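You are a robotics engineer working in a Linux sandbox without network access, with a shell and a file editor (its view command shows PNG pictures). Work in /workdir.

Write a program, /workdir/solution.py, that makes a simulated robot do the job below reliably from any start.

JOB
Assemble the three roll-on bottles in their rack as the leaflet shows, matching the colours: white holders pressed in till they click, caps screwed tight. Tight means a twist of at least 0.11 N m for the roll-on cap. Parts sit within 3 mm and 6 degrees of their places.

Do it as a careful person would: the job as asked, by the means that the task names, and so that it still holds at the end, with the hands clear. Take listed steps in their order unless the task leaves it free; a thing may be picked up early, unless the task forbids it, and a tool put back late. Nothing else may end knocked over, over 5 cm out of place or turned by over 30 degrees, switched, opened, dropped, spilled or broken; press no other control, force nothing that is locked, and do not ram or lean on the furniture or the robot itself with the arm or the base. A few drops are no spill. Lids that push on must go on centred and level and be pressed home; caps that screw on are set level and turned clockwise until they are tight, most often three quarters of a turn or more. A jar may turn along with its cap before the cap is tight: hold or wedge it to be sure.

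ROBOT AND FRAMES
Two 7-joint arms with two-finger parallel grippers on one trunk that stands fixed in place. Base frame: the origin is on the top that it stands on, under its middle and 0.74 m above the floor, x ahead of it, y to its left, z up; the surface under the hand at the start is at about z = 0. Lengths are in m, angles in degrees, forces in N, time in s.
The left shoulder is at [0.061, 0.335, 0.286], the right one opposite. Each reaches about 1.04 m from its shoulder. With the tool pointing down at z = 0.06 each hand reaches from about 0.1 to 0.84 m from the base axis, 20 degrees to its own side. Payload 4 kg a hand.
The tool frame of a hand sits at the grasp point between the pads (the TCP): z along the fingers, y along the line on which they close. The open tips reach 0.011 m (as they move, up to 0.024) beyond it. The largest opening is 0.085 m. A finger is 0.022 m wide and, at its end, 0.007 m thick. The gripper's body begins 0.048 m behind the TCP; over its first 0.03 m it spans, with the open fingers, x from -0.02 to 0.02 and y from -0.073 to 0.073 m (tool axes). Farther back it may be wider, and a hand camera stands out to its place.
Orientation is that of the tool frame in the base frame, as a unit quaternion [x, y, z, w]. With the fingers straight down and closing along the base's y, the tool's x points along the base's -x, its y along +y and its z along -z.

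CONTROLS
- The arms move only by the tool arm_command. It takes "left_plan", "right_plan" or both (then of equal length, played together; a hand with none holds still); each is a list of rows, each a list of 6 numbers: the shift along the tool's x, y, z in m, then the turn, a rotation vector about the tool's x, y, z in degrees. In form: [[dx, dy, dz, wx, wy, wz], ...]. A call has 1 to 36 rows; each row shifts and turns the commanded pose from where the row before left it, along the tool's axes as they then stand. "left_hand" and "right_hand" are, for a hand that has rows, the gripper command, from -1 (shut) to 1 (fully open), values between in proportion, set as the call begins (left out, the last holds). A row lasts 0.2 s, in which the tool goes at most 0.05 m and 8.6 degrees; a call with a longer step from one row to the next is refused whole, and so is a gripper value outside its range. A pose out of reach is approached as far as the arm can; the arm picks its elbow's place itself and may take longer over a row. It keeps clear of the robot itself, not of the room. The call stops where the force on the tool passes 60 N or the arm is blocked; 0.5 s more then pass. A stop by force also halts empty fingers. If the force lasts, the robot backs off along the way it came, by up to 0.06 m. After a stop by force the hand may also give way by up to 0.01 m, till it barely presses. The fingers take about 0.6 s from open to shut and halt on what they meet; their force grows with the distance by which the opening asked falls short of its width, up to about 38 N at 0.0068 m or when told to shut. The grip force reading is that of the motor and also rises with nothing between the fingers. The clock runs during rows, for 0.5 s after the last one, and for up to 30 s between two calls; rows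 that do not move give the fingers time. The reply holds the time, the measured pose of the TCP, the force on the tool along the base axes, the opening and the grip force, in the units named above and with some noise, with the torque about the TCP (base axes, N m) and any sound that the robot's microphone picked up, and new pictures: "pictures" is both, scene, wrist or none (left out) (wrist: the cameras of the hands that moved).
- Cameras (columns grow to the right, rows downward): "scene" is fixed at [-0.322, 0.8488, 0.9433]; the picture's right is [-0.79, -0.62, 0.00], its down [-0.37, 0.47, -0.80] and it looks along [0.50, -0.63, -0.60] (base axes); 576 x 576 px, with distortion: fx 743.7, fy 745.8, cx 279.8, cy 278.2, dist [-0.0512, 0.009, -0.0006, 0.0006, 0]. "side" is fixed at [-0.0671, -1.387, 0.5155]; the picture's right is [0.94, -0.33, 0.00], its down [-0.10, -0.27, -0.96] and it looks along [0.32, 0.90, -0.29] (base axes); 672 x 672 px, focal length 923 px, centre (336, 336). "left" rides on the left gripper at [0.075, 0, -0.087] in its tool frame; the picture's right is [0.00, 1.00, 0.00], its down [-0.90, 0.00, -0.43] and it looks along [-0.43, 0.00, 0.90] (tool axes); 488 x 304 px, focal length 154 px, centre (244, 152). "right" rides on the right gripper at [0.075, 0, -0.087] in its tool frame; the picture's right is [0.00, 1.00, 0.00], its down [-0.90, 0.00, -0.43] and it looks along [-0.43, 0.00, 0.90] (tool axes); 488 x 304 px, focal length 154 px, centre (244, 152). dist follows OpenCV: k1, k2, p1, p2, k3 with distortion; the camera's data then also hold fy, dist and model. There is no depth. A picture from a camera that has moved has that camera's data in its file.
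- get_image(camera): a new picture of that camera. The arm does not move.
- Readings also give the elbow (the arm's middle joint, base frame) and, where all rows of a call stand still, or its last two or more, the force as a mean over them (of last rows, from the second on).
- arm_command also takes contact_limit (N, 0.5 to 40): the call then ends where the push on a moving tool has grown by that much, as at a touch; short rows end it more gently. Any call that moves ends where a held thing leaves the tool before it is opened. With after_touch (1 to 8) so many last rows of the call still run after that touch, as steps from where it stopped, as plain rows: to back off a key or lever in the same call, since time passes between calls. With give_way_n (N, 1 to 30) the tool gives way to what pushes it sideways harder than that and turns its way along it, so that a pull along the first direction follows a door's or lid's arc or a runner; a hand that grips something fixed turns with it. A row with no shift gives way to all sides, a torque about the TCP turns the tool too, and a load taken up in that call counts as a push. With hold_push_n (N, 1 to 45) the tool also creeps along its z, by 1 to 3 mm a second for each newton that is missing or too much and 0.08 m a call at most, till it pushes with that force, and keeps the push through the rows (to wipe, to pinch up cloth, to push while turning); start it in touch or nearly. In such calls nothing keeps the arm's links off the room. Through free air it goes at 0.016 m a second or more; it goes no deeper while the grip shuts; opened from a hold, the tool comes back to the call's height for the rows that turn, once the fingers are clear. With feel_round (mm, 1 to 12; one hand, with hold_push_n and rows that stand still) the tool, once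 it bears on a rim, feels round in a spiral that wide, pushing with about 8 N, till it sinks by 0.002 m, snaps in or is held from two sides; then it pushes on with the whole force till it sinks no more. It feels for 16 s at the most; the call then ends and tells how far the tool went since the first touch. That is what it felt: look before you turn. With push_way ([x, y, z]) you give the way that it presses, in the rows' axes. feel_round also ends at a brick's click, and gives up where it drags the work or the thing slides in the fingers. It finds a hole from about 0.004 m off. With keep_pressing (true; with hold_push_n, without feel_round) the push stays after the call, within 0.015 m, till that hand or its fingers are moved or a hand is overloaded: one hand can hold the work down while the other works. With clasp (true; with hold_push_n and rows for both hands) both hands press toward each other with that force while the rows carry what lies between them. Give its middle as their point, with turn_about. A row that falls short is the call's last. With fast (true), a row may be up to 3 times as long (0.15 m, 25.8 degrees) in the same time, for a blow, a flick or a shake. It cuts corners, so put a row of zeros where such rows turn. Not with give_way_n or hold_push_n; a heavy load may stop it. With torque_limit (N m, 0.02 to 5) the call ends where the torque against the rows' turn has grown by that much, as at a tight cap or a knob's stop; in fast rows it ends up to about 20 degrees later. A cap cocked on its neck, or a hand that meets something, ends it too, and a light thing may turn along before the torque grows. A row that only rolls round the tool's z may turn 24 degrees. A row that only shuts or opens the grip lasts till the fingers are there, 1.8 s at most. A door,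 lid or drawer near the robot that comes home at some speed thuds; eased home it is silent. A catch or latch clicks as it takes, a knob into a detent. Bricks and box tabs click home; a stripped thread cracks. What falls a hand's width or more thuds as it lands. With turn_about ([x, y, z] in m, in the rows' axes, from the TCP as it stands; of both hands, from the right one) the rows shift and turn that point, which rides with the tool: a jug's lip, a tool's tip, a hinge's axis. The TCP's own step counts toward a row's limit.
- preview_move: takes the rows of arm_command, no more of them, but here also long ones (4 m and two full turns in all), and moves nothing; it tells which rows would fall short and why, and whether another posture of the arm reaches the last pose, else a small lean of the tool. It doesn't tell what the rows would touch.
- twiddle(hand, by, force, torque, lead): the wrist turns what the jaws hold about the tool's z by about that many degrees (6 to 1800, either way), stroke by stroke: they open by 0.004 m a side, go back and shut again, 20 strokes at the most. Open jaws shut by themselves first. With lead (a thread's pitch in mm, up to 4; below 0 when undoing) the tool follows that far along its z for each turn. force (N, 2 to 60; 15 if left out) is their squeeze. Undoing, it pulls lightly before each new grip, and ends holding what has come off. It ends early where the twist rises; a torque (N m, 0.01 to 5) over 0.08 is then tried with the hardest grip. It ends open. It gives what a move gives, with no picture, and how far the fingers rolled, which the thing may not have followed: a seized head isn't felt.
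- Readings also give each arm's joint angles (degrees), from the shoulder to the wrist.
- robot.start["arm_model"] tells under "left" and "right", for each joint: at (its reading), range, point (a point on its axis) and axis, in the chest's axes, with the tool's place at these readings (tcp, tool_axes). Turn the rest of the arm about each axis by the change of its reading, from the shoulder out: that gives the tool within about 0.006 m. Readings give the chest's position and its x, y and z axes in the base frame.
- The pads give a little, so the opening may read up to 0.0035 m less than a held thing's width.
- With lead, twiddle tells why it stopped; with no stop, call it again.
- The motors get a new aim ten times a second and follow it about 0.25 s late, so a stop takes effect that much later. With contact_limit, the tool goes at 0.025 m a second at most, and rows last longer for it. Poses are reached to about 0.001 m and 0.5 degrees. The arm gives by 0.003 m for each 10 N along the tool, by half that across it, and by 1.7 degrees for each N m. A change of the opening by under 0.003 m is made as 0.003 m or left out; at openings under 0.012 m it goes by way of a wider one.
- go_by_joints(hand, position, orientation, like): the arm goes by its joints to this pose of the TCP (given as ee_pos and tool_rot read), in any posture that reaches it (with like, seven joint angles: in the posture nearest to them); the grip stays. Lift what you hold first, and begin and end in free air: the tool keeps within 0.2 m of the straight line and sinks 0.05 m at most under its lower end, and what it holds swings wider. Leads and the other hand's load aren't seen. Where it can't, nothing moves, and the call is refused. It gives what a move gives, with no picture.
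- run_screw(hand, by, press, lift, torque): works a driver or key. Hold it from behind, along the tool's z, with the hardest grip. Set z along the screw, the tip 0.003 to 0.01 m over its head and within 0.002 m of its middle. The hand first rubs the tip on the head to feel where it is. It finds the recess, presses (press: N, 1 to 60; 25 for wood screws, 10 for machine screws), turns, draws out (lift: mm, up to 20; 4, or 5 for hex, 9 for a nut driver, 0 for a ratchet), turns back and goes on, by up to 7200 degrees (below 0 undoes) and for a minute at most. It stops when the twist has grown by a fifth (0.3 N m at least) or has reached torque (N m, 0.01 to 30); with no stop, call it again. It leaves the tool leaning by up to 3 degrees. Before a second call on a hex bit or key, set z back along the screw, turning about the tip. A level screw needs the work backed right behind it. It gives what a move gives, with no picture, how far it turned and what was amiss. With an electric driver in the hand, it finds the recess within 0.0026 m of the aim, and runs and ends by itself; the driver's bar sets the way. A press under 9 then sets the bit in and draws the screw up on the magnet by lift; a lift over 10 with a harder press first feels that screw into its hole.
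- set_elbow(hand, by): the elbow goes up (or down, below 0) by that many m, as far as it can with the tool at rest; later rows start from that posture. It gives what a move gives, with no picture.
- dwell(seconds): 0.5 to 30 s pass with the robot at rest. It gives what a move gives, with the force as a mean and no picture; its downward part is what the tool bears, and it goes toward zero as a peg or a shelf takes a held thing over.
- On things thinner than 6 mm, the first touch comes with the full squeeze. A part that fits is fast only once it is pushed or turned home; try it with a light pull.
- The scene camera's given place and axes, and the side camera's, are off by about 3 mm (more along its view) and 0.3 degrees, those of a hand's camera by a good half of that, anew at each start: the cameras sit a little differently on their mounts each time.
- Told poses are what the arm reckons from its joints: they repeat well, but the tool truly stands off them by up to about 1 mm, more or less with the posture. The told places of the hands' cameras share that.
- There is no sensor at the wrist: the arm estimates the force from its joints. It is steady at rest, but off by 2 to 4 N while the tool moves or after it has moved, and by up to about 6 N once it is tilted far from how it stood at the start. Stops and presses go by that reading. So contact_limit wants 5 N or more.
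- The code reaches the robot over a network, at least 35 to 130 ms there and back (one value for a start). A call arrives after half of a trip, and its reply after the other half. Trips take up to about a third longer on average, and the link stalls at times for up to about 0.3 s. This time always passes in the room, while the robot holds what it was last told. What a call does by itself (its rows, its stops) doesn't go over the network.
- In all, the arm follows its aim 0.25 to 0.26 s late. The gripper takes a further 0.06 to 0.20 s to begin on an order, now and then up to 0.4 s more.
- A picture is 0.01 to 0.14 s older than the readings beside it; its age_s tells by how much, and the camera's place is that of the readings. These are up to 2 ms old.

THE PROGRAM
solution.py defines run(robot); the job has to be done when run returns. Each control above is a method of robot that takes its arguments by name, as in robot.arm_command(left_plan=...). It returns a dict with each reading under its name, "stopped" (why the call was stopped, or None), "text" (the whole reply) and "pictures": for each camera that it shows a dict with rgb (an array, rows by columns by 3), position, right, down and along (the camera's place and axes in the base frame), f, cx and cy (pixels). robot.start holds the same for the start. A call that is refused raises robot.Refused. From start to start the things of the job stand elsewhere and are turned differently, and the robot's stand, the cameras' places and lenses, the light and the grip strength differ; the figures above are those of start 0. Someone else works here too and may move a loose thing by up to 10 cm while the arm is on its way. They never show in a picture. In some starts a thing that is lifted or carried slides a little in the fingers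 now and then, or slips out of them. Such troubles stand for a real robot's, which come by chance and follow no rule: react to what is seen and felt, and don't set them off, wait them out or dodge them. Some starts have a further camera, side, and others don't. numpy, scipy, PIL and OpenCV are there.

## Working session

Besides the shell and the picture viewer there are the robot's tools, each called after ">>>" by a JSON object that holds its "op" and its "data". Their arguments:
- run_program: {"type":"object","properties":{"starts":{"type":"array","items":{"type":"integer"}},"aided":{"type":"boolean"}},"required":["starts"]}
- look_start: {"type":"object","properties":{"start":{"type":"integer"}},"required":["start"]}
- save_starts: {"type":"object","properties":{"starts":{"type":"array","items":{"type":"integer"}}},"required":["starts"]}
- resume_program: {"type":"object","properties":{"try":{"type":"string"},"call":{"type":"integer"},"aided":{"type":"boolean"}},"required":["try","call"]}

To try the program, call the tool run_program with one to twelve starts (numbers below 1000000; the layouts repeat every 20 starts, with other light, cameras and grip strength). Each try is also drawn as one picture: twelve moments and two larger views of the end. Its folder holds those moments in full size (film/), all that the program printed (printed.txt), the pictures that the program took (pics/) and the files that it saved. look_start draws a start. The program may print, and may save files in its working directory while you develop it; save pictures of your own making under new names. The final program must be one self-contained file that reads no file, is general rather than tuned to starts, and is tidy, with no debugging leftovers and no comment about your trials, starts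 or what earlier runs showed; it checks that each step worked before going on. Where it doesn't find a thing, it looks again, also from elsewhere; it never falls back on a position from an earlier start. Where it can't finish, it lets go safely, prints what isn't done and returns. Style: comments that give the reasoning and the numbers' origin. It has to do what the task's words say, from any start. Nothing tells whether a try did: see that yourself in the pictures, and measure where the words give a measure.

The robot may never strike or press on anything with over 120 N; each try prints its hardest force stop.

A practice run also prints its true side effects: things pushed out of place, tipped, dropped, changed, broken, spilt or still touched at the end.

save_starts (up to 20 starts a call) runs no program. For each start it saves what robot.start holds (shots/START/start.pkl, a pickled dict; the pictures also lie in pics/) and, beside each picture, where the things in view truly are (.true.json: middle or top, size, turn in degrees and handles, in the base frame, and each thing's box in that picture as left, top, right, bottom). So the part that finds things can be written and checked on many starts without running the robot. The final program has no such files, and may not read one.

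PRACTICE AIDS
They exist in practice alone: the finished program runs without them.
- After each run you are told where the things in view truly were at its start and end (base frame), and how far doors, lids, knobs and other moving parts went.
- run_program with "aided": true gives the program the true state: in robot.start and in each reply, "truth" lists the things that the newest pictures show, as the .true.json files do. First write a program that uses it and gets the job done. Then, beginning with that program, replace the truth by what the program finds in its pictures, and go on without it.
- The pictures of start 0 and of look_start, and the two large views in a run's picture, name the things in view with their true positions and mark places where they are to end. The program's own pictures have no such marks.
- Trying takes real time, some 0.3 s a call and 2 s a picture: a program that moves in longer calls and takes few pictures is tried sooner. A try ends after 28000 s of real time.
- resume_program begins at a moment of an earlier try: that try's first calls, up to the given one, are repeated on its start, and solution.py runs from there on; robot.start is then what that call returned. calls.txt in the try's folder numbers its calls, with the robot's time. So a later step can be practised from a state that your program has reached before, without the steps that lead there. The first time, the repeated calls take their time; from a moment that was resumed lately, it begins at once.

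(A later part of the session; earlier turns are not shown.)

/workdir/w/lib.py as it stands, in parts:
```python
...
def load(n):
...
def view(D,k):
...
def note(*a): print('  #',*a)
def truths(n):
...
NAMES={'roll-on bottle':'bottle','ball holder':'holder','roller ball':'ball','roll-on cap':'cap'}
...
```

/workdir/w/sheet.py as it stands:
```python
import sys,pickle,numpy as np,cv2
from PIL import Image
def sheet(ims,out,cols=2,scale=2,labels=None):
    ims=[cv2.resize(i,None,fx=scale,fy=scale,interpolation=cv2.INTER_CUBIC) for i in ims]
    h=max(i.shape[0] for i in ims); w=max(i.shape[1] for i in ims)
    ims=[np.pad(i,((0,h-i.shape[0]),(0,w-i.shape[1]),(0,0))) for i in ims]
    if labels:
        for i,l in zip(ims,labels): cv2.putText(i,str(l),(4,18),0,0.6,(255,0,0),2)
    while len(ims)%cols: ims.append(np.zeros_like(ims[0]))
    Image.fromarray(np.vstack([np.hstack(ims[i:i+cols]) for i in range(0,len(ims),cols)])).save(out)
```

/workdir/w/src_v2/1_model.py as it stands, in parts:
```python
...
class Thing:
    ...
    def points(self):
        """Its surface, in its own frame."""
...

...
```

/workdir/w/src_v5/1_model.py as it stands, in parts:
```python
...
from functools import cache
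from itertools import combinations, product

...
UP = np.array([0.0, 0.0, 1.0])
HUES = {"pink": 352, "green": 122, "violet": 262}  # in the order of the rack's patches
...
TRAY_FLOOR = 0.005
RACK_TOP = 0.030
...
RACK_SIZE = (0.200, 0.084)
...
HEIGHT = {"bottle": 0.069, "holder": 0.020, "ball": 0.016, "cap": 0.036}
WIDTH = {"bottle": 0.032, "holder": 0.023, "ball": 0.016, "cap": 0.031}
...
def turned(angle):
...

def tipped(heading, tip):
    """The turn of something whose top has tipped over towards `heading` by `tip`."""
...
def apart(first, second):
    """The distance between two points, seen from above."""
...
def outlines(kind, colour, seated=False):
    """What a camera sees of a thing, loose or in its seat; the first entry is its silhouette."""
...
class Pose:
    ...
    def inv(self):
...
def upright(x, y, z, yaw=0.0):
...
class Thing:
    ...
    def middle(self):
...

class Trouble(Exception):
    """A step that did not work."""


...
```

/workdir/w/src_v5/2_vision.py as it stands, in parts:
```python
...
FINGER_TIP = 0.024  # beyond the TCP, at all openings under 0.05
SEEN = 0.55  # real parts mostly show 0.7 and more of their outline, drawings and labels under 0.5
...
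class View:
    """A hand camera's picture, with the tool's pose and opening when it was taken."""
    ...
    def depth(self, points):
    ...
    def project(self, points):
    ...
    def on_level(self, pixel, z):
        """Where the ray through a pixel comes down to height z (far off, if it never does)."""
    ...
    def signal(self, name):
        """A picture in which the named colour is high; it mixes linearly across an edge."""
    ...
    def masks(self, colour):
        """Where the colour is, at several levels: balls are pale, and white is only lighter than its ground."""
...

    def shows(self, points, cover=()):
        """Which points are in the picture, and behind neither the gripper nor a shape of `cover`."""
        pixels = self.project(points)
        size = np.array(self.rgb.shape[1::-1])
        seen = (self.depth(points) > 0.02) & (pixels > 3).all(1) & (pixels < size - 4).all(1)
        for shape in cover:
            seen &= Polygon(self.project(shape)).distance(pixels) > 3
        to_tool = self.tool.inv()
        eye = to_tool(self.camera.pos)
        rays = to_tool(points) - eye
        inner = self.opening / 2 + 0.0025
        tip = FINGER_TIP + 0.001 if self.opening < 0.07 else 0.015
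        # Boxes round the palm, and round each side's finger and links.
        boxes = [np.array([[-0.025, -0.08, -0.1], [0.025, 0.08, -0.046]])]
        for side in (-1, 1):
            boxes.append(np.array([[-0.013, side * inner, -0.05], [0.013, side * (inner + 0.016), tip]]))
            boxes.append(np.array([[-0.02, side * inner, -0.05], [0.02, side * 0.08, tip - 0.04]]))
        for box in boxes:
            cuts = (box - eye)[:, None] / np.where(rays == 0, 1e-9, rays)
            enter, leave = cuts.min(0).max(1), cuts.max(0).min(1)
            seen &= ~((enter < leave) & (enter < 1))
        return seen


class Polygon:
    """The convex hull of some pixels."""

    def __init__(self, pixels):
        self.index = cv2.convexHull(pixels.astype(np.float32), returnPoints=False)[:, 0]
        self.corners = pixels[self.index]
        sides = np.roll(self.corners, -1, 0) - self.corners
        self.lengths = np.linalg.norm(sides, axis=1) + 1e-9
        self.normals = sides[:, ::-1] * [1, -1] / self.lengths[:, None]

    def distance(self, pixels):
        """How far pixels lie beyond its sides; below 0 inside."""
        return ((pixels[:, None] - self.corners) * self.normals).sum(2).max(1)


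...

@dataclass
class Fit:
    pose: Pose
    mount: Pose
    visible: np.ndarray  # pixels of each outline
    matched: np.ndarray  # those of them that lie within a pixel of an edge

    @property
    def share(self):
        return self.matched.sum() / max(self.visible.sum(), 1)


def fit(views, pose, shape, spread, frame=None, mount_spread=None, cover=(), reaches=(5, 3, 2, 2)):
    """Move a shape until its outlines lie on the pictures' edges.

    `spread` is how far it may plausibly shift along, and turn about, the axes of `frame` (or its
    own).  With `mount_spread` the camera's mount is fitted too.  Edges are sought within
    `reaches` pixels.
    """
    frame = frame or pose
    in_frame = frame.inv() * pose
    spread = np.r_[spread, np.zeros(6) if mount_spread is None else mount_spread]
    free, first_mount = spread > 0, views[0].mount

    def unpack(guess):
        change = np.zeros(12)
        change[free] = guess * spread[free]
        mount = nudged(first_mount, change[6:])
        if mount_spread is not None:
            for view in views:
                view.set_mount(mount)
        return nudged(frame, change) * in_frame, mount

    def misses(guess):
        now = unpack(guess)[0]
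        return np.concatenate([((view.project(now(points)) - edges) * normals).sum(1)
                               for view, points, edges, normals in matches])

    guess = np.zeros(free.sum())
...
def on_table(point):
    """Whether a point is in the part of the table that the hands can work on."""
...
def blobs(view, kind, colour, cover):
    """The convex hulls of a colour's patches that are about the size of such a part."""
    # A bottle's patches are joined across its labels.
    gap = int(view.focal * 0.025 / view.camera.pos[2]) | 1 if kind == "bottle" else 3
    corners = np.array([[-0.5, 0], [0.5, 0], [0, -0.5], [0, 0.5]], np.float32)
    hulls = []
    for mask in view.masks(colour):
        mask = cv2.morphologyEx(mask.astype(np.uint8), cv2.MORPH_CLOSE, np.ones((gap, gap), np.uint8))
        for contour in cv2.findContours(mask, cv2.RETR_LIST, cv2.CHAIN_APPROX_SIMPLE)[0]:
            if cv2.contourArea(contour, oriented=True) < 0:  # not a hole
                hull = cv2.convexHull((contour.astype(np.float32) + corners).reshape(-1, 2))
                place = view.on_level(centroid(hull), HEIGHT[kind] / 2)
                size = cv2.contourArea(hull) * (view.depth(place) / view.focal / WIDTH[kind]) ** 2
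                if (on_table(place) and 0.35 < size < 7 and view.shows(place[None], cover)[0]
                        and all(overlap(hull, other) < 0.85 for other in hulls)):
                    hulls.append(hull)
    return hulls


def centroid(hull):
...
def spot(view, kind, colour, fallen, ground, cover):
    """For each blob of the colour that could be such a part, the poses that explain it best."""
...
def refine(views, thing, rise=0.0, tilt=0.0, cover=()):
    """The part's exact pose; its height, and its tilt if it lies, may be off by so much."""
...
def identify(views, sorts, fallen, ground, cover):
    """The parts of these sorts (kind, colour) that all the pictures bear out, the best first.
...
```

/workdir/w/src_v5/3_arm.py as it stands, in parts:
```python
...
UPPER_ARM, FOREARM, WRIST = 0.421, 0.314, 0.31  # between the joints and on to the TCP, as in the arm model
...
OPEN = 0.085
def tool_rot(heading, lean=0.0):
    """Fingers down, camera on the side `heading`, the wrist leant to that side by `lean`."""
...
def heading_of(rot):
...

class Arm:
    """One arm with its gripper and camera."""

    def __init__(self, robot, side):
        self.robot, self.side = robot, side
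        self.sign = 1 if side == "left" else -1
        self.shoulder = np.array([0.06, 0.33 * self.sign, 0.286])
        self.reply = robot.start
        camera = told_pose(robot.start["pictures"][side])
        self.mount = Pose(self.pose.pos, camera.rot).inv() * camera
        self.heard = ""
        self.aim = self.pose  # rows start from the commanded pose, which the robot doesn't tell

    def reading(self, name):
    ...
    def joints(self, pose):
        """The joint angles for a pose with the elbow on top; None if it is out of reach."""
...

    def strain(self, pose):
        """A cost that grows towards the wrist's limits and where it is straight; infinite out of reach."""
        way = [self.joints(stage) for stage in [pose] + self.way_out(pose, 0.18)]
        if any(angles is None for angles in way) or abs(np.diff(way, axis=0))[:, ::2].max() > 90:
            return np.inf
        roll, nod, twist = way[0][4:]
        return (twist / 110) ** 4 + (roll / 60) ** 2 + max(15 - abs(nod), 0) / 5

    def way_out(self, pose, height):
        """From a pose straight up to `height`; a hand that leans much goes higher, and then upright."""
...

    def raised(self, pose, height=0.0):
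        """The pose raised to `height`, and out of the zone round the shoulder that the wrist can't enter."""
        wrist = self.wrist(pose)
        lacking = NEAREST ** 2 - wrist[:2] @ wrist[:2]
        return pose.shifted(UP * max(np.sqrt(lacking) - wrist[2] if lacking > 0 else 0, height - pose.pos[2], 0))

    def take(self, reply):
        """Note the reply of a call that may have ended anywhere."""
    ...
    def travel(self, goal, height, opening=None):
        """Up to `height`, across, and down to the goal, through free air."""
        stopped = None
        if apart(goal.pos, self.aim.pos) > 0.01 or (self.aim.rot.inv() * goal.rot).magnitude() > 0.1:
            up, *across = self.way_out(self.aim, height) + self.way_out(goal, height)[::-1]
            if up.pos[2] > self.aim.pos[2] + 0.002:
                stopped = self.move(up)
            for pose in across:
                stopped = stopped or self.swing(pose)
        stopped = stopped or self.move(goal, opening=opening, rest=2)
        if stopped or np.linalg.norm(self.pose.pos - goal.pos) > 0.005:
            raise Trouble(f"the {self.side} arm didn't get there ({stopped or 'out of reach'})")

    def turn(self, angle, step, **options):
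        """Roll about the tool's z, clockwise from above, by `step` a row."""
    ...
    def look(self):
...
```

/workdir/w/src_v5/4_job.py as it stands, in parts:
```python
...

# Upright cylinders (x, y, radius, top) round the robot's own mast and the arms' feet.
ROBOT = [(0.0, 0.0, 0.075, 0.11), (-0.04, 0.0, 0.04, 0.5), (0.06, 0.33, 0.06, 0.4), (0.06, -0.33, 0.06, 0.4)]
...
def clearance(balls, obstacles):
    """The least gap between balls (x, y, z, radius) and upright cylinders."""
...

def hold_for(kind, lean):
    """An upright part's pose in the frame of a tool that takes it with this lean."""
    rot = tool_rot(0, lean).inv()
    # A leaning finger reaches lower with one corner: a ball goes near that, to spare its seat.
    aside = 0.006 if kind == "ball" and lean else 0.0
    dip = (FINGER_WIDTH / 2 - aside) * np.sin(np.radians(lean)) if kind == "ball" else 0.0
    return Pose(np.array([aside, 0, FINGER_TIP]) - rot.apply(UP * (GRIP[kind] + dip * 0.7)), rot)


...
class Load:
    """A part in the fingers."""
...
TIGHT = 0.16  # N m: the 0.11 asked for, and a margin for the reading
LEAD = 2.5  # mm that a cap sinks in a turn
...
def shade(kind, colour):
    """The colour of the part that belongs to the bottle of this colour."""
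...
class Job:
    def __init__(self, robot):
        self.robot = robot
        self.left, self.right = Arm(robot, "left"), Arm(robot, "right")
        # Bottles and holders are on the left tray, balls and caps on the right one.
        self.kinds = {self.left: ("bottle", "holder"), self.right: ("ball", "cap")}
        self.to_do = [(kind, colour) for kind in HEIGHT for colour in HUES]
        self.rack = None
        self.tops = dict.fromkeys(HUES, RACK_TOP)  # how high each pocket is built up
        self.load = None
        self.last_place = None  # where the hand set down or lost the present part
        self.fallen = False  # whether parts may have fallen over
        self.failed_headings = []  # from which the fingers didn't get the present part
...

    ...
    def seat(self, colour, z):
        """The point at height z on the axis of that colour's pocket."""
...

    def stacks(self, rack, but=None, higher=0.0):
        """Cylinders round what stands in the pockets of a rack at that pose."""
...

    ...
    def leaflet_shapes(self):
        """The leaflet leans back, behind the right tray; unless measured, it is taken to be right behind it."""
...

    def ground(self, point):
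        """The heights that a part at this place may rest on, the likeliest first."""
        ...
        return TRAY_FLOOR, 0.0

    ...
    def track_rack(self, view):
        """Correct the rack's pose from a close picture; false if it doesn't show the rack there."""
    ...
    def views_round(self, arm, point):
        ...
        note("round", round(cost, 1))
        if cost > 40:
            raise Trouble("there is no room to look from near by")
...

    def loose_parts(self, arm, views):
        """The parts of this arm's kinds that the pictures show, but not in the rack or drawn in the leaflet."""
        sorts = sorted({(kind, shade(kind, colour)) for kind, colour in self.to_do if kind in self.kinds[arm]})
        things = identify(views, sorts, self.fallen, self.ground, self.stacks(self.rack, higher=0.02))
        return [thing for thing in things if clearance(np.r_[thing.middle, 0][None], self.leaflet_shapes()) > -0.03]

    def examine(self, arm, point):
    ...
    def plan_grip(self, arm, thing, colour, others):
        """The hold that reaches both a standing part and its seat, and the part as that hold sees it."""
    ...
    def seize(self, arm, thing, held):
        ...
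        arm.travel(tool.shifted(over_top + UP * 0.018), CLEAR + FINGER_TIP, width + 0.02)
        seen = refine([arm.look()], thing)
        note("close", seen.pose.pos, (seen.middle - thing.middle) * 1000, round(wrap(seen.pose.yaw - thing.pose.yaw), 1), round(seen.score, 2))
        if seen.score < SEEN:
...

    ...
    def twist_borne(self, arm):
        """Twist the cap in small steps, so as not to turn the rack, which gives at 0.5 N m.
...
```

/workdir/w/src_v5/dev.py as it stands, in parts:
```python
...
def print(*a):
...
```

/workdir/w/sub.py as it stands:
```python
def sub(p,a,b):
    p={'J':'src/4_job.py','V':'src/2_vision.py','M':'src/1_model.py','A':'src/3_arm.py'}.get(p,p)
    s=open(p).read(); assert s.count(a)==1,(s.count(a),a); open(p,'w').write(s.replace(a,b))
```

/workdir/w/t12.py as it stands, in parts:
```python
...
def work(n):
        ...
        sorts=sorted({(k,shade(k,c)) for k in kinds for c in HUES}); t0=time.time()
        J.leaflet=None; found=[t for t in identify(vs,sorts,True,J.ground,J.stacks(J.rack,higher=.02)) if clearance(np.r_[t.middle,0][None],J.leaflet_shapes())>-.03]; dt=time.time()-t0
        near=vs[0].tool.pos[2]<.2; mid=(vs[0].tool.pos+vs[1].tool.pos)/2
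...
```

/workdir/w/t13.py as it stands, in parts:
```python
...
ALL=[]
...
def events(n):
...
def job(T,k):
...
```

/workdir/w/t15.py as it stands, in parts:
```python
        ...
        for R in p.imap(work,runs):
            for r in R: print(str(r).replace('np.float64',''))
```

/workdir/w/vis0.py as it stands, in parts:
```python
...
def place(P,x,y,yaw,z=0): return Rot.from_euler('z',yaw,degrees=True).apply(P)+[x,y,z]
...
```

```bash
cd /workdir/w && cat > e4.py <<'EOF'
from sub import sub
# ---- model
sub('M','''class Trouble(Exception):''','''@dataclass
class Block:
    """An upright box on the table, to keep clear of or to look past; `radius` grows its sides and rounds them."""
    x: float
    y: float
    top: float
    size: tuple = (0.0, 0.0)
    yaw: float = 0.0
    radius: float = 0.0

    def gaps(self, points):
        """How far points are from it; below 0 inside."""
        def joint(first, second):
            return np.where(np.minimum(first, second) > 0, np.hypot(first, second), np.maximum(first, second))

        local = (points[:, 0] - self.x + 1j * (points[:, 1] - self.y)) * np.exp(-1j * np.radians(self.yaw))
        beside = joint(abs(local.real) - self.size[0] / 2, abs(local.imag) - self.size[1] / 2) - self.radius
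        return joint(beside, points[:, 2] - self.top)

    def hides(self, eye, points):
        half = np.array(self.size) / 2 + self.radius
        return hidden(eye, points, upright(self.x, self.y, 0, self.yaw), [[*-half, -1], [*half, self.top]])


def block_round(points, radius=0.0):
    (x, y), size, yaw = cv2.minAreaRect(np.float32(points[:, :2] * 1000))
    return Block(x / 1000, y / 1000, points[:, 2].max(), np.array(size) / 1000, yaw, radius)


def hidden(eye, points, frame, box):
    """Which points lie in or behind a box, given by two corners in that frame."""
    start, ends = frame.inv()(eye), frame.inv()(points)
    cuts = (np.array(box) - start)[:, None] / np.where(ends == start, 1e-9, ends - start)
    enter, leave = cuts.min(0).max(1), cuts.max(0).min(1)
    return (enter < leave) & (enter < 1) & (leave > 0)


class Trouble(Exception):''')
# ---- vision
a=open('src/2_vision.py').read()
i=a.index('    def shows(self'); j=a.index('class Polygon')
a=a[:i]+'''    def shows(self, points, cover=()):
        """Which points are in the picture, and behind neither the gripper nor a block of `cover`."""
        pixels = self.project(points)
        size = np.array(self.rgb.shape[1::-1])
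        seen = (self.depth(points) > 0.02) & (pixels > 3).all(1) & (pixels < size - 4).all(1)
        for block in cover:
            seen &= ~block.hides(self.camera.pos, points)
        inner = self.opening / 2 + 0.0025
        tip = FINGER_TIP + 0.001 if self.opening < 0.07 else 0.015
        # Boxes round the palm, and round each side's finger and links.
        boxes = [[[-0.025, -0.08, -0.1], [0.025, 0.08, -0.046]]]
        for side in (-1, 1):
            boxes.append([[-0.013, side * inner, -0.05], [0.013, side * (inner + 0.016), tip]])
            boxes.append([[-0.02, side * inner, -0.05], [0.02, side * 0.08, tip - 0.04]])
        for box in boxes:
            seen &= ~hidden(self.camera.pos, points, self.tool, box)
        return seen


'''+a[j:]
open('src/2_vision.py','w').write(a)
sub('V','''                if (on_table(place) and 0.35 < size < 7 and view.shows(place[None], cover)[0]
''','''                over_rack = view.on_level(centroid(hull), RACK_TOP + 0.008)
                if (on_table(place) and 0.35 < size < 7 and view.shows(over_rack[None], cover)[0]
''')
sub('V','''        return self.matched.sum() / max(self.visible.sum(), 1)
''','''        return self.matched.sum() / max(self.visible.sum(), 20)  # a few pixels match by chance
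''')
EOF
grep -n "hides\|cover\|cylinders_round\|clearance\|leaflet\|ROBOT\|failed_headings" src/4_job.py
```

```text
15:ROBOT = [(0.0, 0.0, 0.075, 0.11), (-0.04, 0.0, 0.04, 0.5), (0.06, 0.33, 0.06, 0.4), (0.06, -0.33, 0.06, 0.4)]
18:def cylinders_round(thing):
19:    """Two upright cylinders that cover a part, standing or lying."""
25:def clearance(balls, obstacles):
42:    gap = clearance(np.c_[tool(balls[:, :3]), balls[:, 3]], obstacles)
132:        self.failed_headings = []  # from which the fingers didn't get the present part
133:        self.leaflet = None  # the x of its foot, once measured
147:        """Upright cylinders round the robot, the rack, the leaflet and other parts."""
148:        found = ROBOT + [shape for other in others for shape in cylinders_round(other)]
151:        return found + self.leaflet_shapes()
153:    def leaflet_shapes(self):
154:        """The leaflet leans back, behind the right tray; unless measured, it is taken to be right behind it."""
155:        return [((self.leaflet or 0.46) + back, y, 0.06, top) for y in np.arange(-0.7, -0.05, 0.05)
171:                found = fit([view], pose, outlines("rack", None), [0.005, 0.005, 0, 0, 0, 4], cover=self.stacks(pose))
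199:        cover = self.stacks(self.rack)
201:            cover.append(view.tool(self.load.part.surface))
202:        found = fit([view], self.rack, outlines("rack", None), [0.003, 0.003, 0, 0, 0, 1.5], cover=cover)
210:        """Measure the rack from straight above its patches, where nothing hides them."""
277:        """The parts of this arm's kinds that the pictures show, but not in the rack or drawn in the leaflet."""
280:        return [thing for thing in things if clearance(np.r_[thing.middle, 0][None], self.leaflet_shapes()) > -0.03]
299:            if self.leaflet is None and len(caps) == len(HUES):
300:                self.leaflet = np.median(caps) + 0.095  # it stands 0.1 m behind their row
320:        again = sum(max(np.cos(np.radians(heading_of(tool.rot) - failed)), 0) for failed in self.failed_headings)
406:        self.failed_headings.append(heading_of(tool.rot))
413:        self.failed_headings.pop()
611:                    cover=self.stacks(self.rack, but=colour), reaches=(3, 2, 2)) for proud in (0, 0.006, 0.012)]
642:        self.failed_headings, self.last_place = [], None
```

```bash
cd /workdir/w && cat >> e4.py <<'EOF'
# ---- arm
sub('M','combinations, product','combinations, pairwise, product')
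sub('A','''class Arm:
    """One arm with its gripper and camera."""

    def __init__(self, robot, side):
        self.robot, self.side = robot, side
''','''def hand_gap(tool, opening, blocks):
    """How near hand, camera and wrist come to the blocks; they are taken as balls (x, y, z, radius)."""
    half = opening / 2
    balls = [[0.075, 0, -0.087, 0.03]] + [[0, 0, -back, 0.048] for back in (0.11, 0.18, 0.25, 0.31)]
    for side in (-1, 1):
        balls += [[x, side * (half + 0.0035), z, 0.005] for x in (-0.007, 0.007) for z in (0.019, 0.005)]
        balls += [[0, side * (half + 0.01), -0.015, 0.015], [0, side * 0.05, -0.06, 0.025]]
    balls = np.array(balls)
    centres = tool(balls[:, :3])
    return min((block.gaps(centres) - balls[:, 3]).min() for block in blocks)


class Arm:
    """One arm with its gripper and camera."""

    def __init__(self, robot, side, tall):
        self.robot, self.side = robot, side
        self.tall = tall  # blocks round what reaches up into the hand's ways
''')
sub('A','''    def strain(self, pose):''','''    def pose_at(self, joints):
        """The reverse of `joints`."""
        swing, pitch, _, bend, *wrist = joints * np.resize([self.sign, 1], 7)
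        forearm = tipped(-swing, pitch + bend)
        rot = forearm * Rot.from_euler("ZYZ", wrist, degrees=True) * turned(180)
        limbs = ((tipped(-swing, pitch), UPPER_ARM), (forearm, FOREARM), (rot, WRIST))
        return Pose(self.shoulder + sum(limb.apply(UP * length) for limb, length in limbs), rot)

    def strain(self, pose):''')
sub('A','''    def raised(self, pose, height=0.0):''','''    def way(self, goal, height):
        """The corners of a way to over the goal: at `height`, or higher if the arm's arc nears something tall."""
        def room(corners):
            angles = [self.joints(corner) for corner in corners]
            if any(joints is None for joints in angles):
                return -np.inf
            arc = np.vstack([np.linspace(start, end, 9) for start, end in pairwise(angles)])
            return min(0.02, *(hand_gap(self.pose_at(joints), OPEN, self.tall) for joints in arc))

        return max((self.way_out(self.aim, level) + self.way_out(goal, level)[::-1]
                    for level in np.maximum(height, [0, 0.22, 0.27, 0.32])), key=room)

    def raised(self, pose, height=0.0):''')
sub('A','''            up, *across = self.way_out(self.aim, height) + self.way_out(goal, height)[::-1]
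''','''            up, *across = self.way(goal, height)
''')
# ---- job
a=open('src/4_job.py').read()
i=a.index('# Upright cylinders (x, y'); j=a.index('def hold_for(')
a=a[:i]+'''# The robot's own mast and the arms' feet.
ROBOT = [Block(0, 0, 0.11, radius=0.075), Block(-0.04, 0, 0.5, radius=0.04),
         Block(0.06, 0.33, 0.4, radius=0.06), Block(0.06, -0.33, 0.4, radius=0.06)]


def leaflet_zone(foot):
    """Steps round the right half of the table from `foot` on, where the leaflet leans back, 0.265 m high."""
    return [Block(foot + back + 0.15, -0.4, top, (0.3, 0.72)) for back, top in ((0, 0.09), (0.045, 0.18), (0.09, 0.27))]


def hindrance(arm, tool, opening, obstacles):
    """What it costs to bring the hand to a pose: the strain on the arm, and nearness to things."""
    gap = hand_gap(tool, opening, obstacles)
    return arm.strain(tool) + 800 * max(0.012 - gap, 0) + 6000 * max(0.001 - gap, 0)


'''+a[j:]
i=a.index('    def stacks(self'); j=a.index('    def ground(self')
a=a[:i]+'''    def stacks(self, margin, but=None, higher=0.0):
        """Blocks round what stands in the rack's pockets."""
        return [Block(*self.seat(colour, 0)[:2], top + margin + higher, [WIDTH["bottle"]] * 2, self.rack.yaw, margin)
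                for colour, top in self.tops.items() if top > RACK_TOP and colour != but]

    def rack_block(self):
        return Block(*self.rack.pos[:2], RACK_TOP - 0.001, RACK_SIZE, self.rack.yaw)

    def obstacles(self, others=(), but=None):
        parts = [block_round(other.surface) for other in others]
        return ROBOT + self.leaflet + [self.rack_block()] + self.stacks(0, but) + parts

'''+a[j:]
open('src/4_job.py','w').write(a)
sub('J','''        self.left, self.right = Arm(robot, "left"), Arm(robot, "right")
''','''        self.leaflet = leaflet_zone(0.46)  # just behind the right tray at its nearest, until that is seen
        self.left, self.right = Arm(robot, "left", self.leaflet), Arm(robot, "right", self.leaflet)
''')
sub('J','''        self.leaflet = None  # the x of its foot, once measured
''','')
sub('J','''                found = fit([view], pose, outlines("rack", None), [0.005, 0.005, 0, 0, 0, 4], cover=self.stacks(pose))
                if found.share > 0.6:
''','''                self.rack = pose
                found = fit([view], pose, outlines("rack", None), [0.005, 0.005, 0, 0, 0, 4], cover=self.stacks(0.005))
                if found.share > 0.6:
''')
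sub('J','''        cover = self.stacks(self.rack)
        if self.load:
            cover.append(view.tool(self.load.part.surface))
''','''        cover = self.stacks(0.004)
        if self.load:
            cover.append(Carried(view.tool * self.load.part.pose, self.load.part.kind))
''')
sub('J','''        things = identify(views, sorts, self.fallen, self.ground, self.stacks(self.rack, higher=0.02))
        return [thing for thing in things if clearance(np.r_[thing.middle, 0][None], self.leaflet_shapes()) > -0.03]
''','''        things = identify(views, sorts, self.fallen, self.ground, [self.rack_block()] + self.stacks(0.003, higher=0.02))
        return [thing for thing in things if self.leaflet[0].gaps(thing.middle[None])[0] > -0.01]
''')
sub('J','''            if self.leaflet is None and len(caps) == len(HUES):
                self.leaflet = np.median(caps) + 0.095  # it stands 0.1 m behind their row
''','''            if len(caps) == len(HUES) and not self.fallen:
                self.leaflet[:] = leaflet_zone(np.median(caps) + 0.095)  # it stands 0.1 m behind their row
''')
sub('J','cover=self.stacks(self.rack, but=colour)','cover=self.stacks(0.004, but=colour)')
sub('J','''        self.failed_headings = []  # from which the fingers didn't get the present part
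''','''        self.misses = []  # the places and headings at which the fingers didn't get the present part
''')
sub('J','''        again = sum(max(np.cos(np.radians(heading_of(tool.rot) - failed)), 0) for failed in self.failed_headings)
''','''        again = sum(max(np.cos(np.radians(heading_of(tool.rot) - heading)), 0) ** 4
                    for place, heading in self.misses if apart(place, thing.middle) < 0.015)
''')
sub('J','''        seen = refine([arm.look()], thing)
''','''        self.misses.append((thing.middle, heading_of(tool.rot)))
        seen = refine([arm.look()], thing, cover=[self.rack_block()] + self.stacks(0.002))
''')
sub('J','''        self.failed_headings.append(heading_of(tool.rot))
''','')
sub('J','self.failed_headings.pop()','self.misses.pop()')
sub('J','self.failed_headings, self.last_place = [], None','self.misses, self.last_place = [], None')
sub('J','if cost > 40:','if cost > 25:')
# the load as cover: a block that begins above the table
sub('J','cover.append(Carried(view.tool * self.load.part.pose, self.load.part.kind))','''carried = view.tool(self.load.part.surface)
            cover.append(replace(block_round(carried, 0.004), bottom=carried[:, 2].min() - 0.004))''')
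sub('M','''    radius: float = 0.0

    def gaps''','''    radius: float = 0.0
    bottom: float = -1.0

    def gaps''')
sub('M','[[*-half, -1], [*half, self.top]]','[[*-half, self.bottom], [*half, self.top]]')
sub('M','''An upright box on the table, to keep clear of or to look past; `radius` grows its sides and rounds them.''','''An upright box to keep clear of or to look past; `radius` grows its sides and rounds them.''')
EOF
python3 e4.py && ./build.sh dev && python3 -V && cat > t17.py <<'EOF'
# offline: rack tracking with the new cover, FK round trip, plans for the start-9 ball
from t13 import *
S=pickle.load(open('/workdir/shots/9/start.pkl','rb')); J=Job(types.SimpleNamespace(start=S))
for arm in (J.left,J.right):
    for h,l in ((0,0),(100,10),(-100,20),(40,-50)):
        p=Pose(np.array([.35,.1*arm.sign,.15]),tool_rot(h,l)); q=arm.joints(p)
        if q is not None: r=arm.pose_at(q); print('fk',np.abs(r.pos-p.pos).max().round(6),round((r.rot.inv()*p.rot).magnitude(),6))
J.rack=upright(.211,.034,0,-55); J.tops=dict.fromkeys(HUES,.091)
ball=Thing('ball','violet',upright(.251,-.0753,0))
for i in range(4):
    t0=time.time(); f,held=J.plan_grip(J.right,ball,'violet',[]); tool=f.pose*held.inv(); print(ALL,round(heading_of(tool.rot)),round(180-tool.tilt),round(hand_gap(tool,.028,J.obstacles())*1000,1),round(time.time()-t0,1)); J.misses.append((ball.middle,heading_of(tool.rot)))
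J.leaflet[:]=leaflet_zone(.455); a=J.right
for s,g in ((Pose(np.array([.209,.118,.15]),tool_rot(136)),Pose(np.array([.4376,-.4815,.15]),tool_rot(191))),(Pose(np.array([.36,-.39,.04]),tool_rot(0)),Pose(np.array([.2,.08,.156]),tool_rot(60))),(Pose(np.array([.36,-.39,.04]),tool_rot(0)),Pose(np.array([.27,.22,.156]),tool_rot(0)))):
    a.aim=s; t0=time.time(); print([c.pos for c in a.way(g,.156)],round(time.time()-t0,2))
for n in ((23,9),(23,12),(23,14)):
    D=load(n); T=truths(n); out=[]
    for tag,ks,cur,l in events(n):
        if tag!='rack': continue
        k=ks[1]; v=view(D,k); K=job(T,k); parts=[t for t in T[k] if t['name'] in NAMES]
        for t in parts:
            c=[c for c in HUES if np.linalg.norm(K.seat(c,0)[:2]-t['centre'][:2])<.005]; kind=NAMES[t['name']]
            if np.linalg.norm(v.tool.inv()(t['centre'])-[0,0,.02])<.02: K.load=Load(Thing(kind,'',v.tool.inv()*upright(*(t['centre']-UP*HEIGHT[kind]/2),t['yaw'])),None)
            elif c: K.tops[c[0]]=max(K.tops[c[0]],t['centre'][2]+HEIGHT[kind]/2)
        if K.load: K.track_rack(v); o=l.replace('np.float64','').split(); out.append(f"{o[-2]}/{o[-1][:-2]}>{ALL[2]}/{ALL[3]:.0f}")
    print(n,*out)
EOF
OMP_NUM_THREADS=1 python3 t17.py
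```

```text
Python 3.13.15
fk 0.0 0.0
fk 0.0 0.0
fk 0.0 0.0
fk 0.0 0.0
fk 0.0 0.0
fk 0.0 0.0
[np.float64(8.8)] 120 0 1.2 0.0
[np.float64(9.8)] -60 0 1.2 0.0
[np.float64(23.8)] 120 0 1.2 0.1
[np.float64(24.8)] -60 0 1.2 0.1
[array([0.209, 0.118, 0.32 ]), array([ 0.4376, -0.4815,  0.32  ])] 0.01
[array([ 0.36 , -0.39 ,  0.156]), array([0.2  , 0.08 , 0.156])] 0.01
[array([ 0.36, -0.39,  0.22]), array([0.27, 0.22, 0.22])] 0.01
(23, 9) 1.0/190>1.0/190 1.0/128>1.0/119 1.0/55>1.0/48 1.0/187>1.0/189 1.0/57>1.0/48 1.0/260>1.0/260 1.0/245>1.0/245 1.0/186>1.0/186 1.0/139>1.0/139 1.0/220>1.0/220 1.0/116>1.0/116 1.0/192>1.0/192
(23, 12) 1.0/188>1.0/188 1.0/108>1.0/121 1.0/177>1.0/158 1.0/227>1.0/227 1.0/247>1.0/247 1.0/228>1.0/228 1.0/210>1.0/210 1.0/230>1.0/230 1.0/232>1.0/232 1.0/198>1.0/198
(23, 14) 1.0/198>1.0/198 1.0/136>1.0/125 1.0/60>1.0/52 1.0/200>1.0/194 1.0/61>1.0/48 1.0/223>1.0/223 1.0/234>1.0/234 1.0/232>1.0/232 1.0/244>1.0/244 1.0/220>1.0/220 1.0/181>1.0/181 1.0/247>1.0/247 1.0/194>1.0/194 1.0/168>1.0/172
```

```bash
cd /workdir/w && python3 - <<'EOF'
s=open('t12.py').read()
i=s.index('J.leaflet=None; found='); j=s.index('; dt=time.time()-t0')
s=s[:i]+"J.leaflet=leaflet_zone(.46); J.kinds={0:kinds}; J.to_do=[(k,c) for k in kinds for c in HUES]; J.fallen=True; found=[f for f in J.loose_parts(0,vs) if f.score>(SEEN if vs[0].tool.pos[2]<.2 else 0)]"+s[j:]
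open('t12.py','w').write(s)
EOF
time OMP_NUM_THREADS=1 timeout 570 python3 t12.py "(23,9)" "(23,12)" "(23,13)" "(23,14)" "(23,19)" "(20,14)" | sed 's/np.float64//g' | cut -c1-200
```

```text
Counter({('far', 'OK'): 191, ('far', 'FALSE'): 138, ('near', 'OK'): 103, ('near', 'FALSE'): 14, ('far', 'BAD'): 4, ('near', 'BAD'): 1}) max time 14.9
(23, 9) [57, 58] far BAD holder [0.226, 0.262, 0.01] 0 [(58, 0.8, 47), (0, 0.72, 40), (73, 0.84, 21)]
(23, 9) [198, 199] near OK cap [0.166, -0.119, 0.015] 89 [(90, 0.93, 75), (92, 0.83, 74)]
(23, 12) [22, 23] far BAD bottle [0.203, 0.037, 0.046] 90 []
(23, 12) [114, 115] far BAD ball [0.194, 0.053, 0.038] 0 []
(23, 12) [126, 127] far BAD ball [0.194, 0.053, 0.038] 0 []
(23, 13) [150, 151] near OK cap [0.387, -0.091, 0.015] 90 [(98, 1.09, 99), (82, 0.91, 72)]
(23, 13) [185, 186] near OK cap [0.281, -0.087, 0.018] 180 [(180, 0.91, 98), (0, 0.93, 60), (94, 0.7, 32)]
(23, 13) [187, 188] near OK cap [0.281, -0.087, 0.018] 180 [(180, 1.01, 70), (0, 1.15, 54), (84, 1.02, 37)]
(23, 14) [136, 137] near OK cap [0.218, -0.165, 0.015] 89 [(91, 0.88, 87), (89, 0.78, 67)]
(20, 14) [74, 75] near BAD holder [0.122, -0.02, 0.011] 69 []
(23, 12) [22, 23] far FALSE violet bottle [0.393, 0.458, 0.022] 90 [((0.7), 51)]
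(23, 13) [36, 37] far FALSE violet bottle [0.469, 0.529, 0.02] 99 [((0.65), 51)]
(23, 13) [61, 62] far FALSE violet bottle [0.469, 0.529, 0.02] 99 [((0.63), 47)]
(23, 9) [74, 75] far FALSE pink bottle [0.355, -0.208, 0.021] 106 [((0.75), 32)]
(23, 12) [22, 23] far FALSE white holder [0.269, 0.453, 0.017] 60 [((0.57), 32)]
(23, 9) [57, 58] far FALSE pink bottle [0.355, -0.208, 0.021] 106 [((0.74), 31)]
(23, 13) [100, 101] far FALSE pink bottle [0.418, -0.177, 0.027] 108 [((0.72), 31)]
(23, 9) [40, 41] far FALSE pink bottle [0.355, -0.208, 0.021] 107 [((0.75), 30)]
(23, 13) [69, 70] far FALSE pink bottle [0.418, -0.179, 0.019] 98 [((0.7), 30)]
(23, 12) [26, 27] far FALSE pink bottle [0.352, -0.266, 0.022] 108 [((0.6), 27)]
(23, 13) [77, 78] far FALSE pink bottle [0.418, -0.18, 0.02] 101 [((0.67), 27)]
(23, 13) [83, 84] far FALSE pink bottle [0.418, -0.179, 0.019] 98 [((0.68), 27)]
(20, 14) [82, 83] far FALSE pink bottle [0.359, -0.324, 0.021] 104 [((0.55), 22)]
(23, 12) [22, 23] far FALSE green bottle [0.394, 0.314, 0.023] 88 [((0.52), 21)]
real	7m48.132s
user	13m33.361s
sys	0m0.602s
```

```bash
cd /workdir/w && python3 - <<'EOF'
from sub import sub
sub('J','''        """The parts of this arm's kinds that the pictures show, but not in the rack or drawn in the leaflet."""
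        sorts = sorted({(kind, shade(kind, colour)) for kind, colour in self.to_do if kind in self.kinds[arm]})
''','''        """The parts that the pictures show, but not in the rack or drawn in the leaflet."""
        # A cap could pass for a fallen bottle, unless it is sought as well.
        sorts = sorted({(kind, shade(kind, colour)) for kind, colour in self.to_do
                        if kind in self.kinds[arm] or self.fallen and kind == "cap"})
''')
EOF
grep -l crack ../runs/*/log.txt ../runs/*/printed.txt; grep -ho "heard: [a-z, ]*" ../runs/02*/log.txt | sort | uniq -c; grep -h "# twist" ../runs/02*/log.txt | awk '{printf "%.2f\n",$3}' | sort -n | tr '\n' ' '; echo; grep -h "rolled" ../runs/02*/log.txt | sed -E 's/.*rolled: ([0-9.-]+).*stopped: (.*)/\2/' | sort | uniq -c;  grep -h "rolled" ../runs/02*/log.txt | sed -E 's/.*rolled: ([0-9-]+).*/\1/' | sort -n | tr '\n' ' '; echo; grep -h -A8 "rolled" ../runs/021_*/log.txt | sed -E 's/.* h([-0-9.]+) .* T([-0-9.]+) .*/\1:\2/' | awk '/^--/{print ""; next} /twist/{printf "=> %.2f ",$3; next} /view|#/{next} {printf "%s ", $0}' | cut -c1-120
```

```text
     59 heard: snap
      1 heard: snap 
     29 heard: thud
0.21 0.22 0.23 0.24 0.24 0.25 0.25 0.26 0.27 0.28 0.29 0.30 0.31 0.33 0.33 0.33 0.35 0.36 0.36 0.37 0.38 0.39 0.40 0.40 0.41 0.42 0.43 0.43 0.44 0.46 0.48 0.48 0.48 0.49 0.49 0.49 0.50 0.53 0.53 0.55 0.55 0.60 0.61 0.61 0.64 0.65 0.66 0.67 0.67 0.70 0.71 0.71 0.79 0.91 0.94 
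     55 the twist at the wrist rose to the torque asked for
471 482 483 490 491 492 493 493 496 497 497 498 500 500 500 501 501 502 502 502 502 502 502 505 505 506 506 506 506 508 509 509 509 509 509 509 509 509 510 511 512 512 512 513 513 513 515 516 516 517 517 518 518 519 522 
268.1:0.11 268.1:0.11 265.8:0.46 265.8:0.24 => 0.22 265.8:0.06 
-45.0:-0.02 -45.0:-0.03 -47.6:0.02 -49.3:0.27 -49.8:-0.03 => 0.30 -49.8:-0.03 
-46.7:-0.1 -46.7:-0.11 -49.3:-0.16 -51.2:0.21 -51.7:-0.05 => 0.26 -51.7:0.03 
-2.9:-0.01 -2.9:-0.02 -5.0:0.1 -6.4:0.67 -7.5:0.06 => 0.61 -7.5:0.06 
-4.9:0.05 -4.9:0.05 -7.3:0.23 -8.7:0.67 -10.2:0.02 => 0.65 -10.2:0.06 
54.8:0.11 54.8:0.12 52.6:0.13 50.6:0.44 50.1:0.15 => 0.29 50.1:0.14 
9.9:0.06 9.9:0.07 7.9:0.17 5.8:0.48 4.9:0.06 => 0.42 4.9:0.06 
-3.8:-0.06 -3.8:-0.06 -6.0:0.01 -7.5:0.68 -8.7:-0.03 => 0.71 -8.7:-0.11 
-6.1:-0.05 -6.1:-0.05 -8.5:0.06 -9.8:0.52 -11.3:0.09 => 0.43 -11.3:-0.09 
252.8:-0.16 252.8:-0.16 250.4:-0.14 248.4:0.06 246.0:0.29 245.5:-0.11 => 0.40 245.5:-0.15 
38.1:-0.06 38.1:-0.04 36.4:0.36 35.4:-0.1 => 0.46 35.4:-0.22 
45.8:0.04 45.8:0.06 43.6:-0.18 41.8:0.17 39.0:0.3 36.4:0.21 33.6:0.32 33.6:0.09 => 0.23 
-25.7:-0.11 -25.7:-0.11 -27.5:0.15 -28.0:-0.12 => 0.27 -28.0:-0.05 
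-54.8:0.05 -54.8:0.05 -57.1:0.07 -59.2:0.39 -59.7:0.06 => 0.33 -59.7:-0.1 
-24.4:0.07 -24.4:0.08 -26.7:0.11 -28.2:0.81 -29.2:0.28 => 0.53 -29.2:0.03 
-41.8:0.15 -41.8:0.16 -43.9:0.36 -45.8:0.71 -46.8:0.11 => 0.60 -46.8:-0.11 
-36.6:0.11 -36.6:0.11 -39.0:0.07 -41.2:0.43 -41.7:0.07 => 0.36 -41.7:0.15 
31.3:0.12 31.3:0.13 29.0:0.05 27.9:0.76 26.3:0.05 => 0.71 26.3:0.01 
19.5:-0.12 19.5:-0.11 17.4:-0.06 15.5:0.29 14.7:-0.06 => 0.35 14.7:-0.1 
15.3:0.17 15.3:0.16 13.0:0.15 11.6:0.63 10.4:0.08 => 0.55 10.4:0.16 
25.8:0.01 25.8:0.01 23.5:-0.05 21.8:0.38 20.8:0.1 => 0.28 20.8:0.0 
23.5:0.07 23.5:0.05 21.1:0.19 19.0:0.42 18.5:0.06 => 0.36 18.5:-0.03 
9.1:0.08 9.1:0.1 6.4:-0.01 4.7:0.44 3.7:-0.04 => 0.48 3.7:0.07 
```

>>> {"op": "save_starts", "data": {"starts": [900,901,902,903,904,905,906,907,908,909,910,911,912,913,914,915,916,917,918,919]}}

```text
shots/900: start.pkl, pics/000_scene.true.json, pics/000_right.true.json, pics/000_left.true.json, pics/000_side.true.json
shots/901: start.pkl, pics/000_scene.true.json, pics/000_right.true.json, pics/000_left.true.json, pics/000_side.true.json
shots/902: start.pkl, pics/000_scene.true.json, pics/000_right.true.json, pics/000_left.true.json, pics/000_side.true.json
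shots/903: start.pkl, pics/000_scene.true.json, pics/000_right.true.json, pics/000_left.true.json, pics/000_side.true.json
shots/904: start.pkl, pics/000_scene.true.json, pics/000_right.true.json, pics/000_left.true.json, pics/000_side.true.json
shots/905: start.pkl, pics/000_scene.true.json, pics/000_right.true.json, pics/000_left.true.json, pics/000_side.true.json
shots/906: start.pkl, pics/000_scene.true.json, pics/000_right.true.json, pics/000_left.true.json, pics/000_side.true.json
shots/907: start.pkl, pics/000_scene.true.json, pics/000_right.true.json, pics/000_left.true.json, pics/000_side.true.json
shots/908: start.pkl, pics/000_scene.true.json, pics/000_right.true.json, pics/000_left.true.json, pics/000_side.true.json
shots/909: start.pkl, pics/000_scene.true.json, pics/000_right.true.json, pics/000_left.true.json, pics/000_side.true.json
shots/910: start.pkl, pics/000_scene.true.json, pics/000_right.true.json, pics/000_left.true.json, pics/000_side.true.json
shots/911: start.pkl, pics/000_scene.true.json, pics/000_right.true.json, pics/000_left.true.json, pics/000_side.true.json
shots/912: start.pkl, pics/000_scene.true.json, pics/000_right.true.json, pics/000_left.true.json, pics/000_side.true.json
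shots/913: start.pkl, pics/000_scene.true.json, pics/000_right.true.json, pics/000_left.true.json, pics/000_side.true.json
shots/914: start.pkl, pics/000_scene.true.json, pics/000_right.true.json, pics/000_left.true.json, pics/000_side.true.json
shots/915: start.pkl, pics/000_scene.true.json, pics/000_right.true.json, pics/000_left.true.json, pics/000_side.true.json
shots/916: start.pkl, pics/000_scene.true.json, pics/000_right.true.json, pics/000_left.true.json, pics/000_side.true.json
shots/917: start.pkl, pics/000_scene.true.json, pics/000_right.true.json, pics/000_left.true.json, pics/000_side.true.json
shots/918: start.pkl, pics/000_scene.true.json, pics/000_right.true.json, pics/000_left.true.json, pics/000_side.true.json
shots/919: start.pkl, pics/000_scene.true.json, pics/000_right.true.json, pics/000_left.true.json, pics/000_side.true.json
```

>>> {"op": "save_starts", "data": {"starts": [920,921,922,923,924,925,926,927,928,929,930,931,932,933,934,935,936,937,938,939]}}

```text
shots/920: start.pkl, pics/000_scene.true.json, pics/000_right.true.json, pics/000_left.true.json, pics/000_side.true.json
shots/921: start.pkl, pics/000_scene.true.json, pics/000_right.true.json, pics/000_left.true.json, pics/000_side.true.json
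shots/922: start.pkl, pics/000_scene.true.json, pics/000_right.true.json, pics/000_left.true.json, pics/000_side.true.json
shots/923: start.pkl, pics/000_scene.true.json, pics/000_right.true.json, pics/000_left.true.json, pics/000_side.true.json
shots/924: start.pkl, pics/000_scene.true.json, pics/000_right.true.json, pics/000_left.true.json, pics/000_side.true.json
shots/925: start.pkl, pics/000_scene.true.json, pics/000_right.true.json, pics/000_left.true.json, pics/000_side.true.json
shots/926: start.pkl, pics/000_scene.true.json, pics/000_right.true.json, pics/000_left.true.json, pics/000_side.true.json
shots/927: start.pkl, pics/000_scene.true.json, pics/000_right.true.json, pics/000_left.true.json, pics/000_side.true.json
shots/928: start.pkl, pics/000_scene.true.json, pics/000_right.true.json, pics/000_left.true.json, pics/000_side.true.json
shots/929: start.pkl, pics/000_scene.true.json, pics/000_right.true.json, pics/000_left.true.json, pics/000_side.true.json
shots/930: start.pkl, pics/000_scene.true.json, pics/000_right.true.json, pics/000_left.true.json, pics/000_side.true.json
shots/931: start.pkl, pics/000_scene.true.json, pics/000_right.true.json, pics/000_left.true.json, pics/000_side.true.json
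shots/932: start.pkl, pics/000_scene.true.json, pics/000_right.true.json, pics/000_left.true.json, pics/000_side.true.json
shots/933: start.pkl, pics/000_scene.true.json, pics/000_right.true.json, pics/000_left.true.json, pics/000_side.true.json
shots/934: start.pkl, pics/000_scene.true.json, pics/000_right.true.json, pics/000_left.true.json, pics/000_side.true.json
shots/935: start.pkl, pics/000_scene.true.json, pics/000_right.true.json, pics/000_left.true.json, pics/000_side.true.json
shots/936: start.pkl, pics/000_scene.true.json, pics/000_right.true.json, pics/000_left.true.json, pics/000_side.true.json
shots/937: start.pkl, pics/000_scene.true.json, pics/000_right.true.json, pics/000_left.true.json, pics/000_side.true.json
shots/938: start.pkl, pics/000_scene.true.json, pics/000_right.true.json, pics/000_left.true.json, pics/000_side.true.json
shots/939: start.pkl, pics/000_scene.true.json, pics/000_right.true.json, pics/000_left.true.json, pics/000_side.true.json
```

```bash
cd /workdir/w && python3 - <<'EOF'
from sub import sub
sub('J','''        for _ in range(5):
            arm.turn(2.5, 5, rest=3)
''','''        for _ in range(10):
            arm.turn(1.25, 5, rest=3)
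''')
sub('J','''        for _ in range(3):
            arm.take(self.robot.twiddle(hand=arm.side, by=720, torque=0.25, lead=LEAD))
            if self.twist_borne(arm) > TIGHT:
                return
''','''        for again in range(4):
            reply = arm.take(self.robot.twiddle(hand=arm.side, by=720, torque=0.25, lead=LEAD))
            note("keys", [key for key in reply if "_" not in key])
            # A stop that comes early is believed only when it comes again.
            if self.twist_borne(arm) > TIGHT and (again or reply["fingers rolled"] > 400):
                return
''')
EOF
cat > t18.py <<'EOF'
# colour/lighting robustness on start pictures: is each part that a hand camera sees well spotted, and with what score
from lib import *
import json,lib
from multiprocessing import Pool
lib.note=lambda *a:None
def work(s):
    S=pickle.load(open(f'/workdir/shots/{s}/start.pkl','rb')); J=Job(types.SimpleNamespace(start=S)); out=[]
    for arm in (J.left,J.right):
        v=View(S['pictures'][arm.side],arm.pose,arm.opening,arm.mount)
        T=json.load(open(f'/workdir/shots/{s}/pics/000_{arm.side}.true.json')); T=T if isinstance(T,list) else T.get('things',T)
        for t in T:
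            k=NAMES.get(t['name']); c=np.array(t.get('centre',[0,0,0]))
            if not k or np.linalg.norm(c-v.camera.pos)>.47 or not v.shows(c+np.array([[x,y,0] for x in(-.03,.03) for y in(-.03,.03)])).all(): continue
            best=[0,0,'']
            for col in (['white'] if k=='holder' else HUES):
                for th in spot(v,k,col,False,lambda p:(TRAY_FLOOR,0),[]):
                    if apart(th.middle,c)<.012:
                        r=refine([v],th)
                        if r.score>best[0]: best=[r.score,th.score,col]
            out.append((k,round(best[0],2),round(best[1],2),best[2],s,arm.side,round(np.linalg.norm(c-v.camera.pos),2),round(float(np.median(v.rgb)))))
    return out
if __name__=='__main__':
    with Pool(2) as p: R=sum(p.map(work,list(range(20))+list(range(900,940))),[])
    for k in HEIGHT:
        r=sorted([a for a in R if a[0]==k],key=lambda a:a[1]); print(k,len(r),'median',r[len(r)//2][1],'p10',r[len(r)//10][1])
        for a in r[:7]: print('   ',*a[1:])
EOF
time OMP_NUM_THREADS=1 python3 t18.py
```

```text
bottle 160 median 0.88 p10 0.77
    0.59 0.81 violet 937 left 0.46 143
    0.62 0.81 violet 16 left 0.4 169
    0.63 0.83 violet 17 left 0.43 185
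    0.67 0.85 violet 927 left 0.39 150
    0.69 0.74 violet 7 left 0.38 160
    0.7 0.9 green 927 left 0.39 150
    0.7 0.93 pink 928 left 0.42 167
holder 104 median 0.86 p10 0.77
    0.66 0.78 white 12 left 0.46 141
    0.66 0.74 white 921 left 0.47 120
    0.67 0.67 white 933 left 0.43 148
    0.7 0.68 white 7 left 0.4 160
    0.72 0.78 white 12 left 0.44 141
    0.74 0.71 white 7 left 0.4 160
    0.75 0.77 white 917 left 0.45 147
ball 79 median 1.0 p10 1.0
    0.63 0.7 pink 928 right 0.38 175
    0.97 0.67 pink 913 right 0.43 163
    1.0 0.53 pink 0 right 0.46 150
    1.0 0.79 green 0 right 0.42 150
    1.0 0.74 violet 0 right 0.43 150
    1.0 0.71 pink 1 right 0.46 159
    1.0 0.74 green 1 right 0.44 159
cap 164 median 1.0 p10 0.98
    0.64 0.76 pink 928 right 0.34 175
    0.67 0.77 pink 918 right 0.44 182
    0.74 0.77 pink 4 right 0.37 164
    0.8 0.84 pink 917 right 0.34 178
    0.81 0.9 pink 922 right 0.33 206
    0.82 0.77 pink 934 right 0.35 180
    0.85 0.8 pink 933 right 0.38 151
real	0m46.104s
user	1m27.966s
sys	0m0.379s
```

```bash
cd /workdir/w && python3 - <<'EOF'
from lib import *
ims=[];L=[]
for s in (928,918,922,917):
    S=pickle.load(open(f'/workdir/shots/{s}/start.pkl','rb')); J=Job(types.SimpleNamespace(start=S)); arm=J.right
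    v=View(S['pictures']['right'],arm.pose,arm.opening,arm.mount); ims.append(S['pictures']['right']['rgb']); L.append(s)
    m=v.masks('pink')[0]; print(s,'cast',(S['pictures']['right']['rgb'][150,100]/v.rgb[150,100]).round(2),'pink hue',np.degrees(np.angle(v.chroma[m].mean())).round(),abs(v.chroma[m]).mean().round(), 'table chroma pct',np.percentile(v.signal('pink'),[25,50,75,90]).round())
sheet(ims,'/workdir/w/z.png',2,1.5,L)
EOF
```

```text
928 cast [1.08 1.01 0.91] pink hue -1.0 47.0 table chroma pct [-1.  0.  8. 12.]
918 cast [1.01 1.   0.99] pink hue -6.0 45.0 table chroma pct [-2.  0.  2.  8.]
922 cast [1.02 1.   0.97] pink hue -1.0 45.0 table chroma pct [-2.  0.  5.  9.]
917 cast [1.06 1.02 0.91] pink hue 0.0 48.0 table chroma pct [-1.  0.  8. 10.]
```

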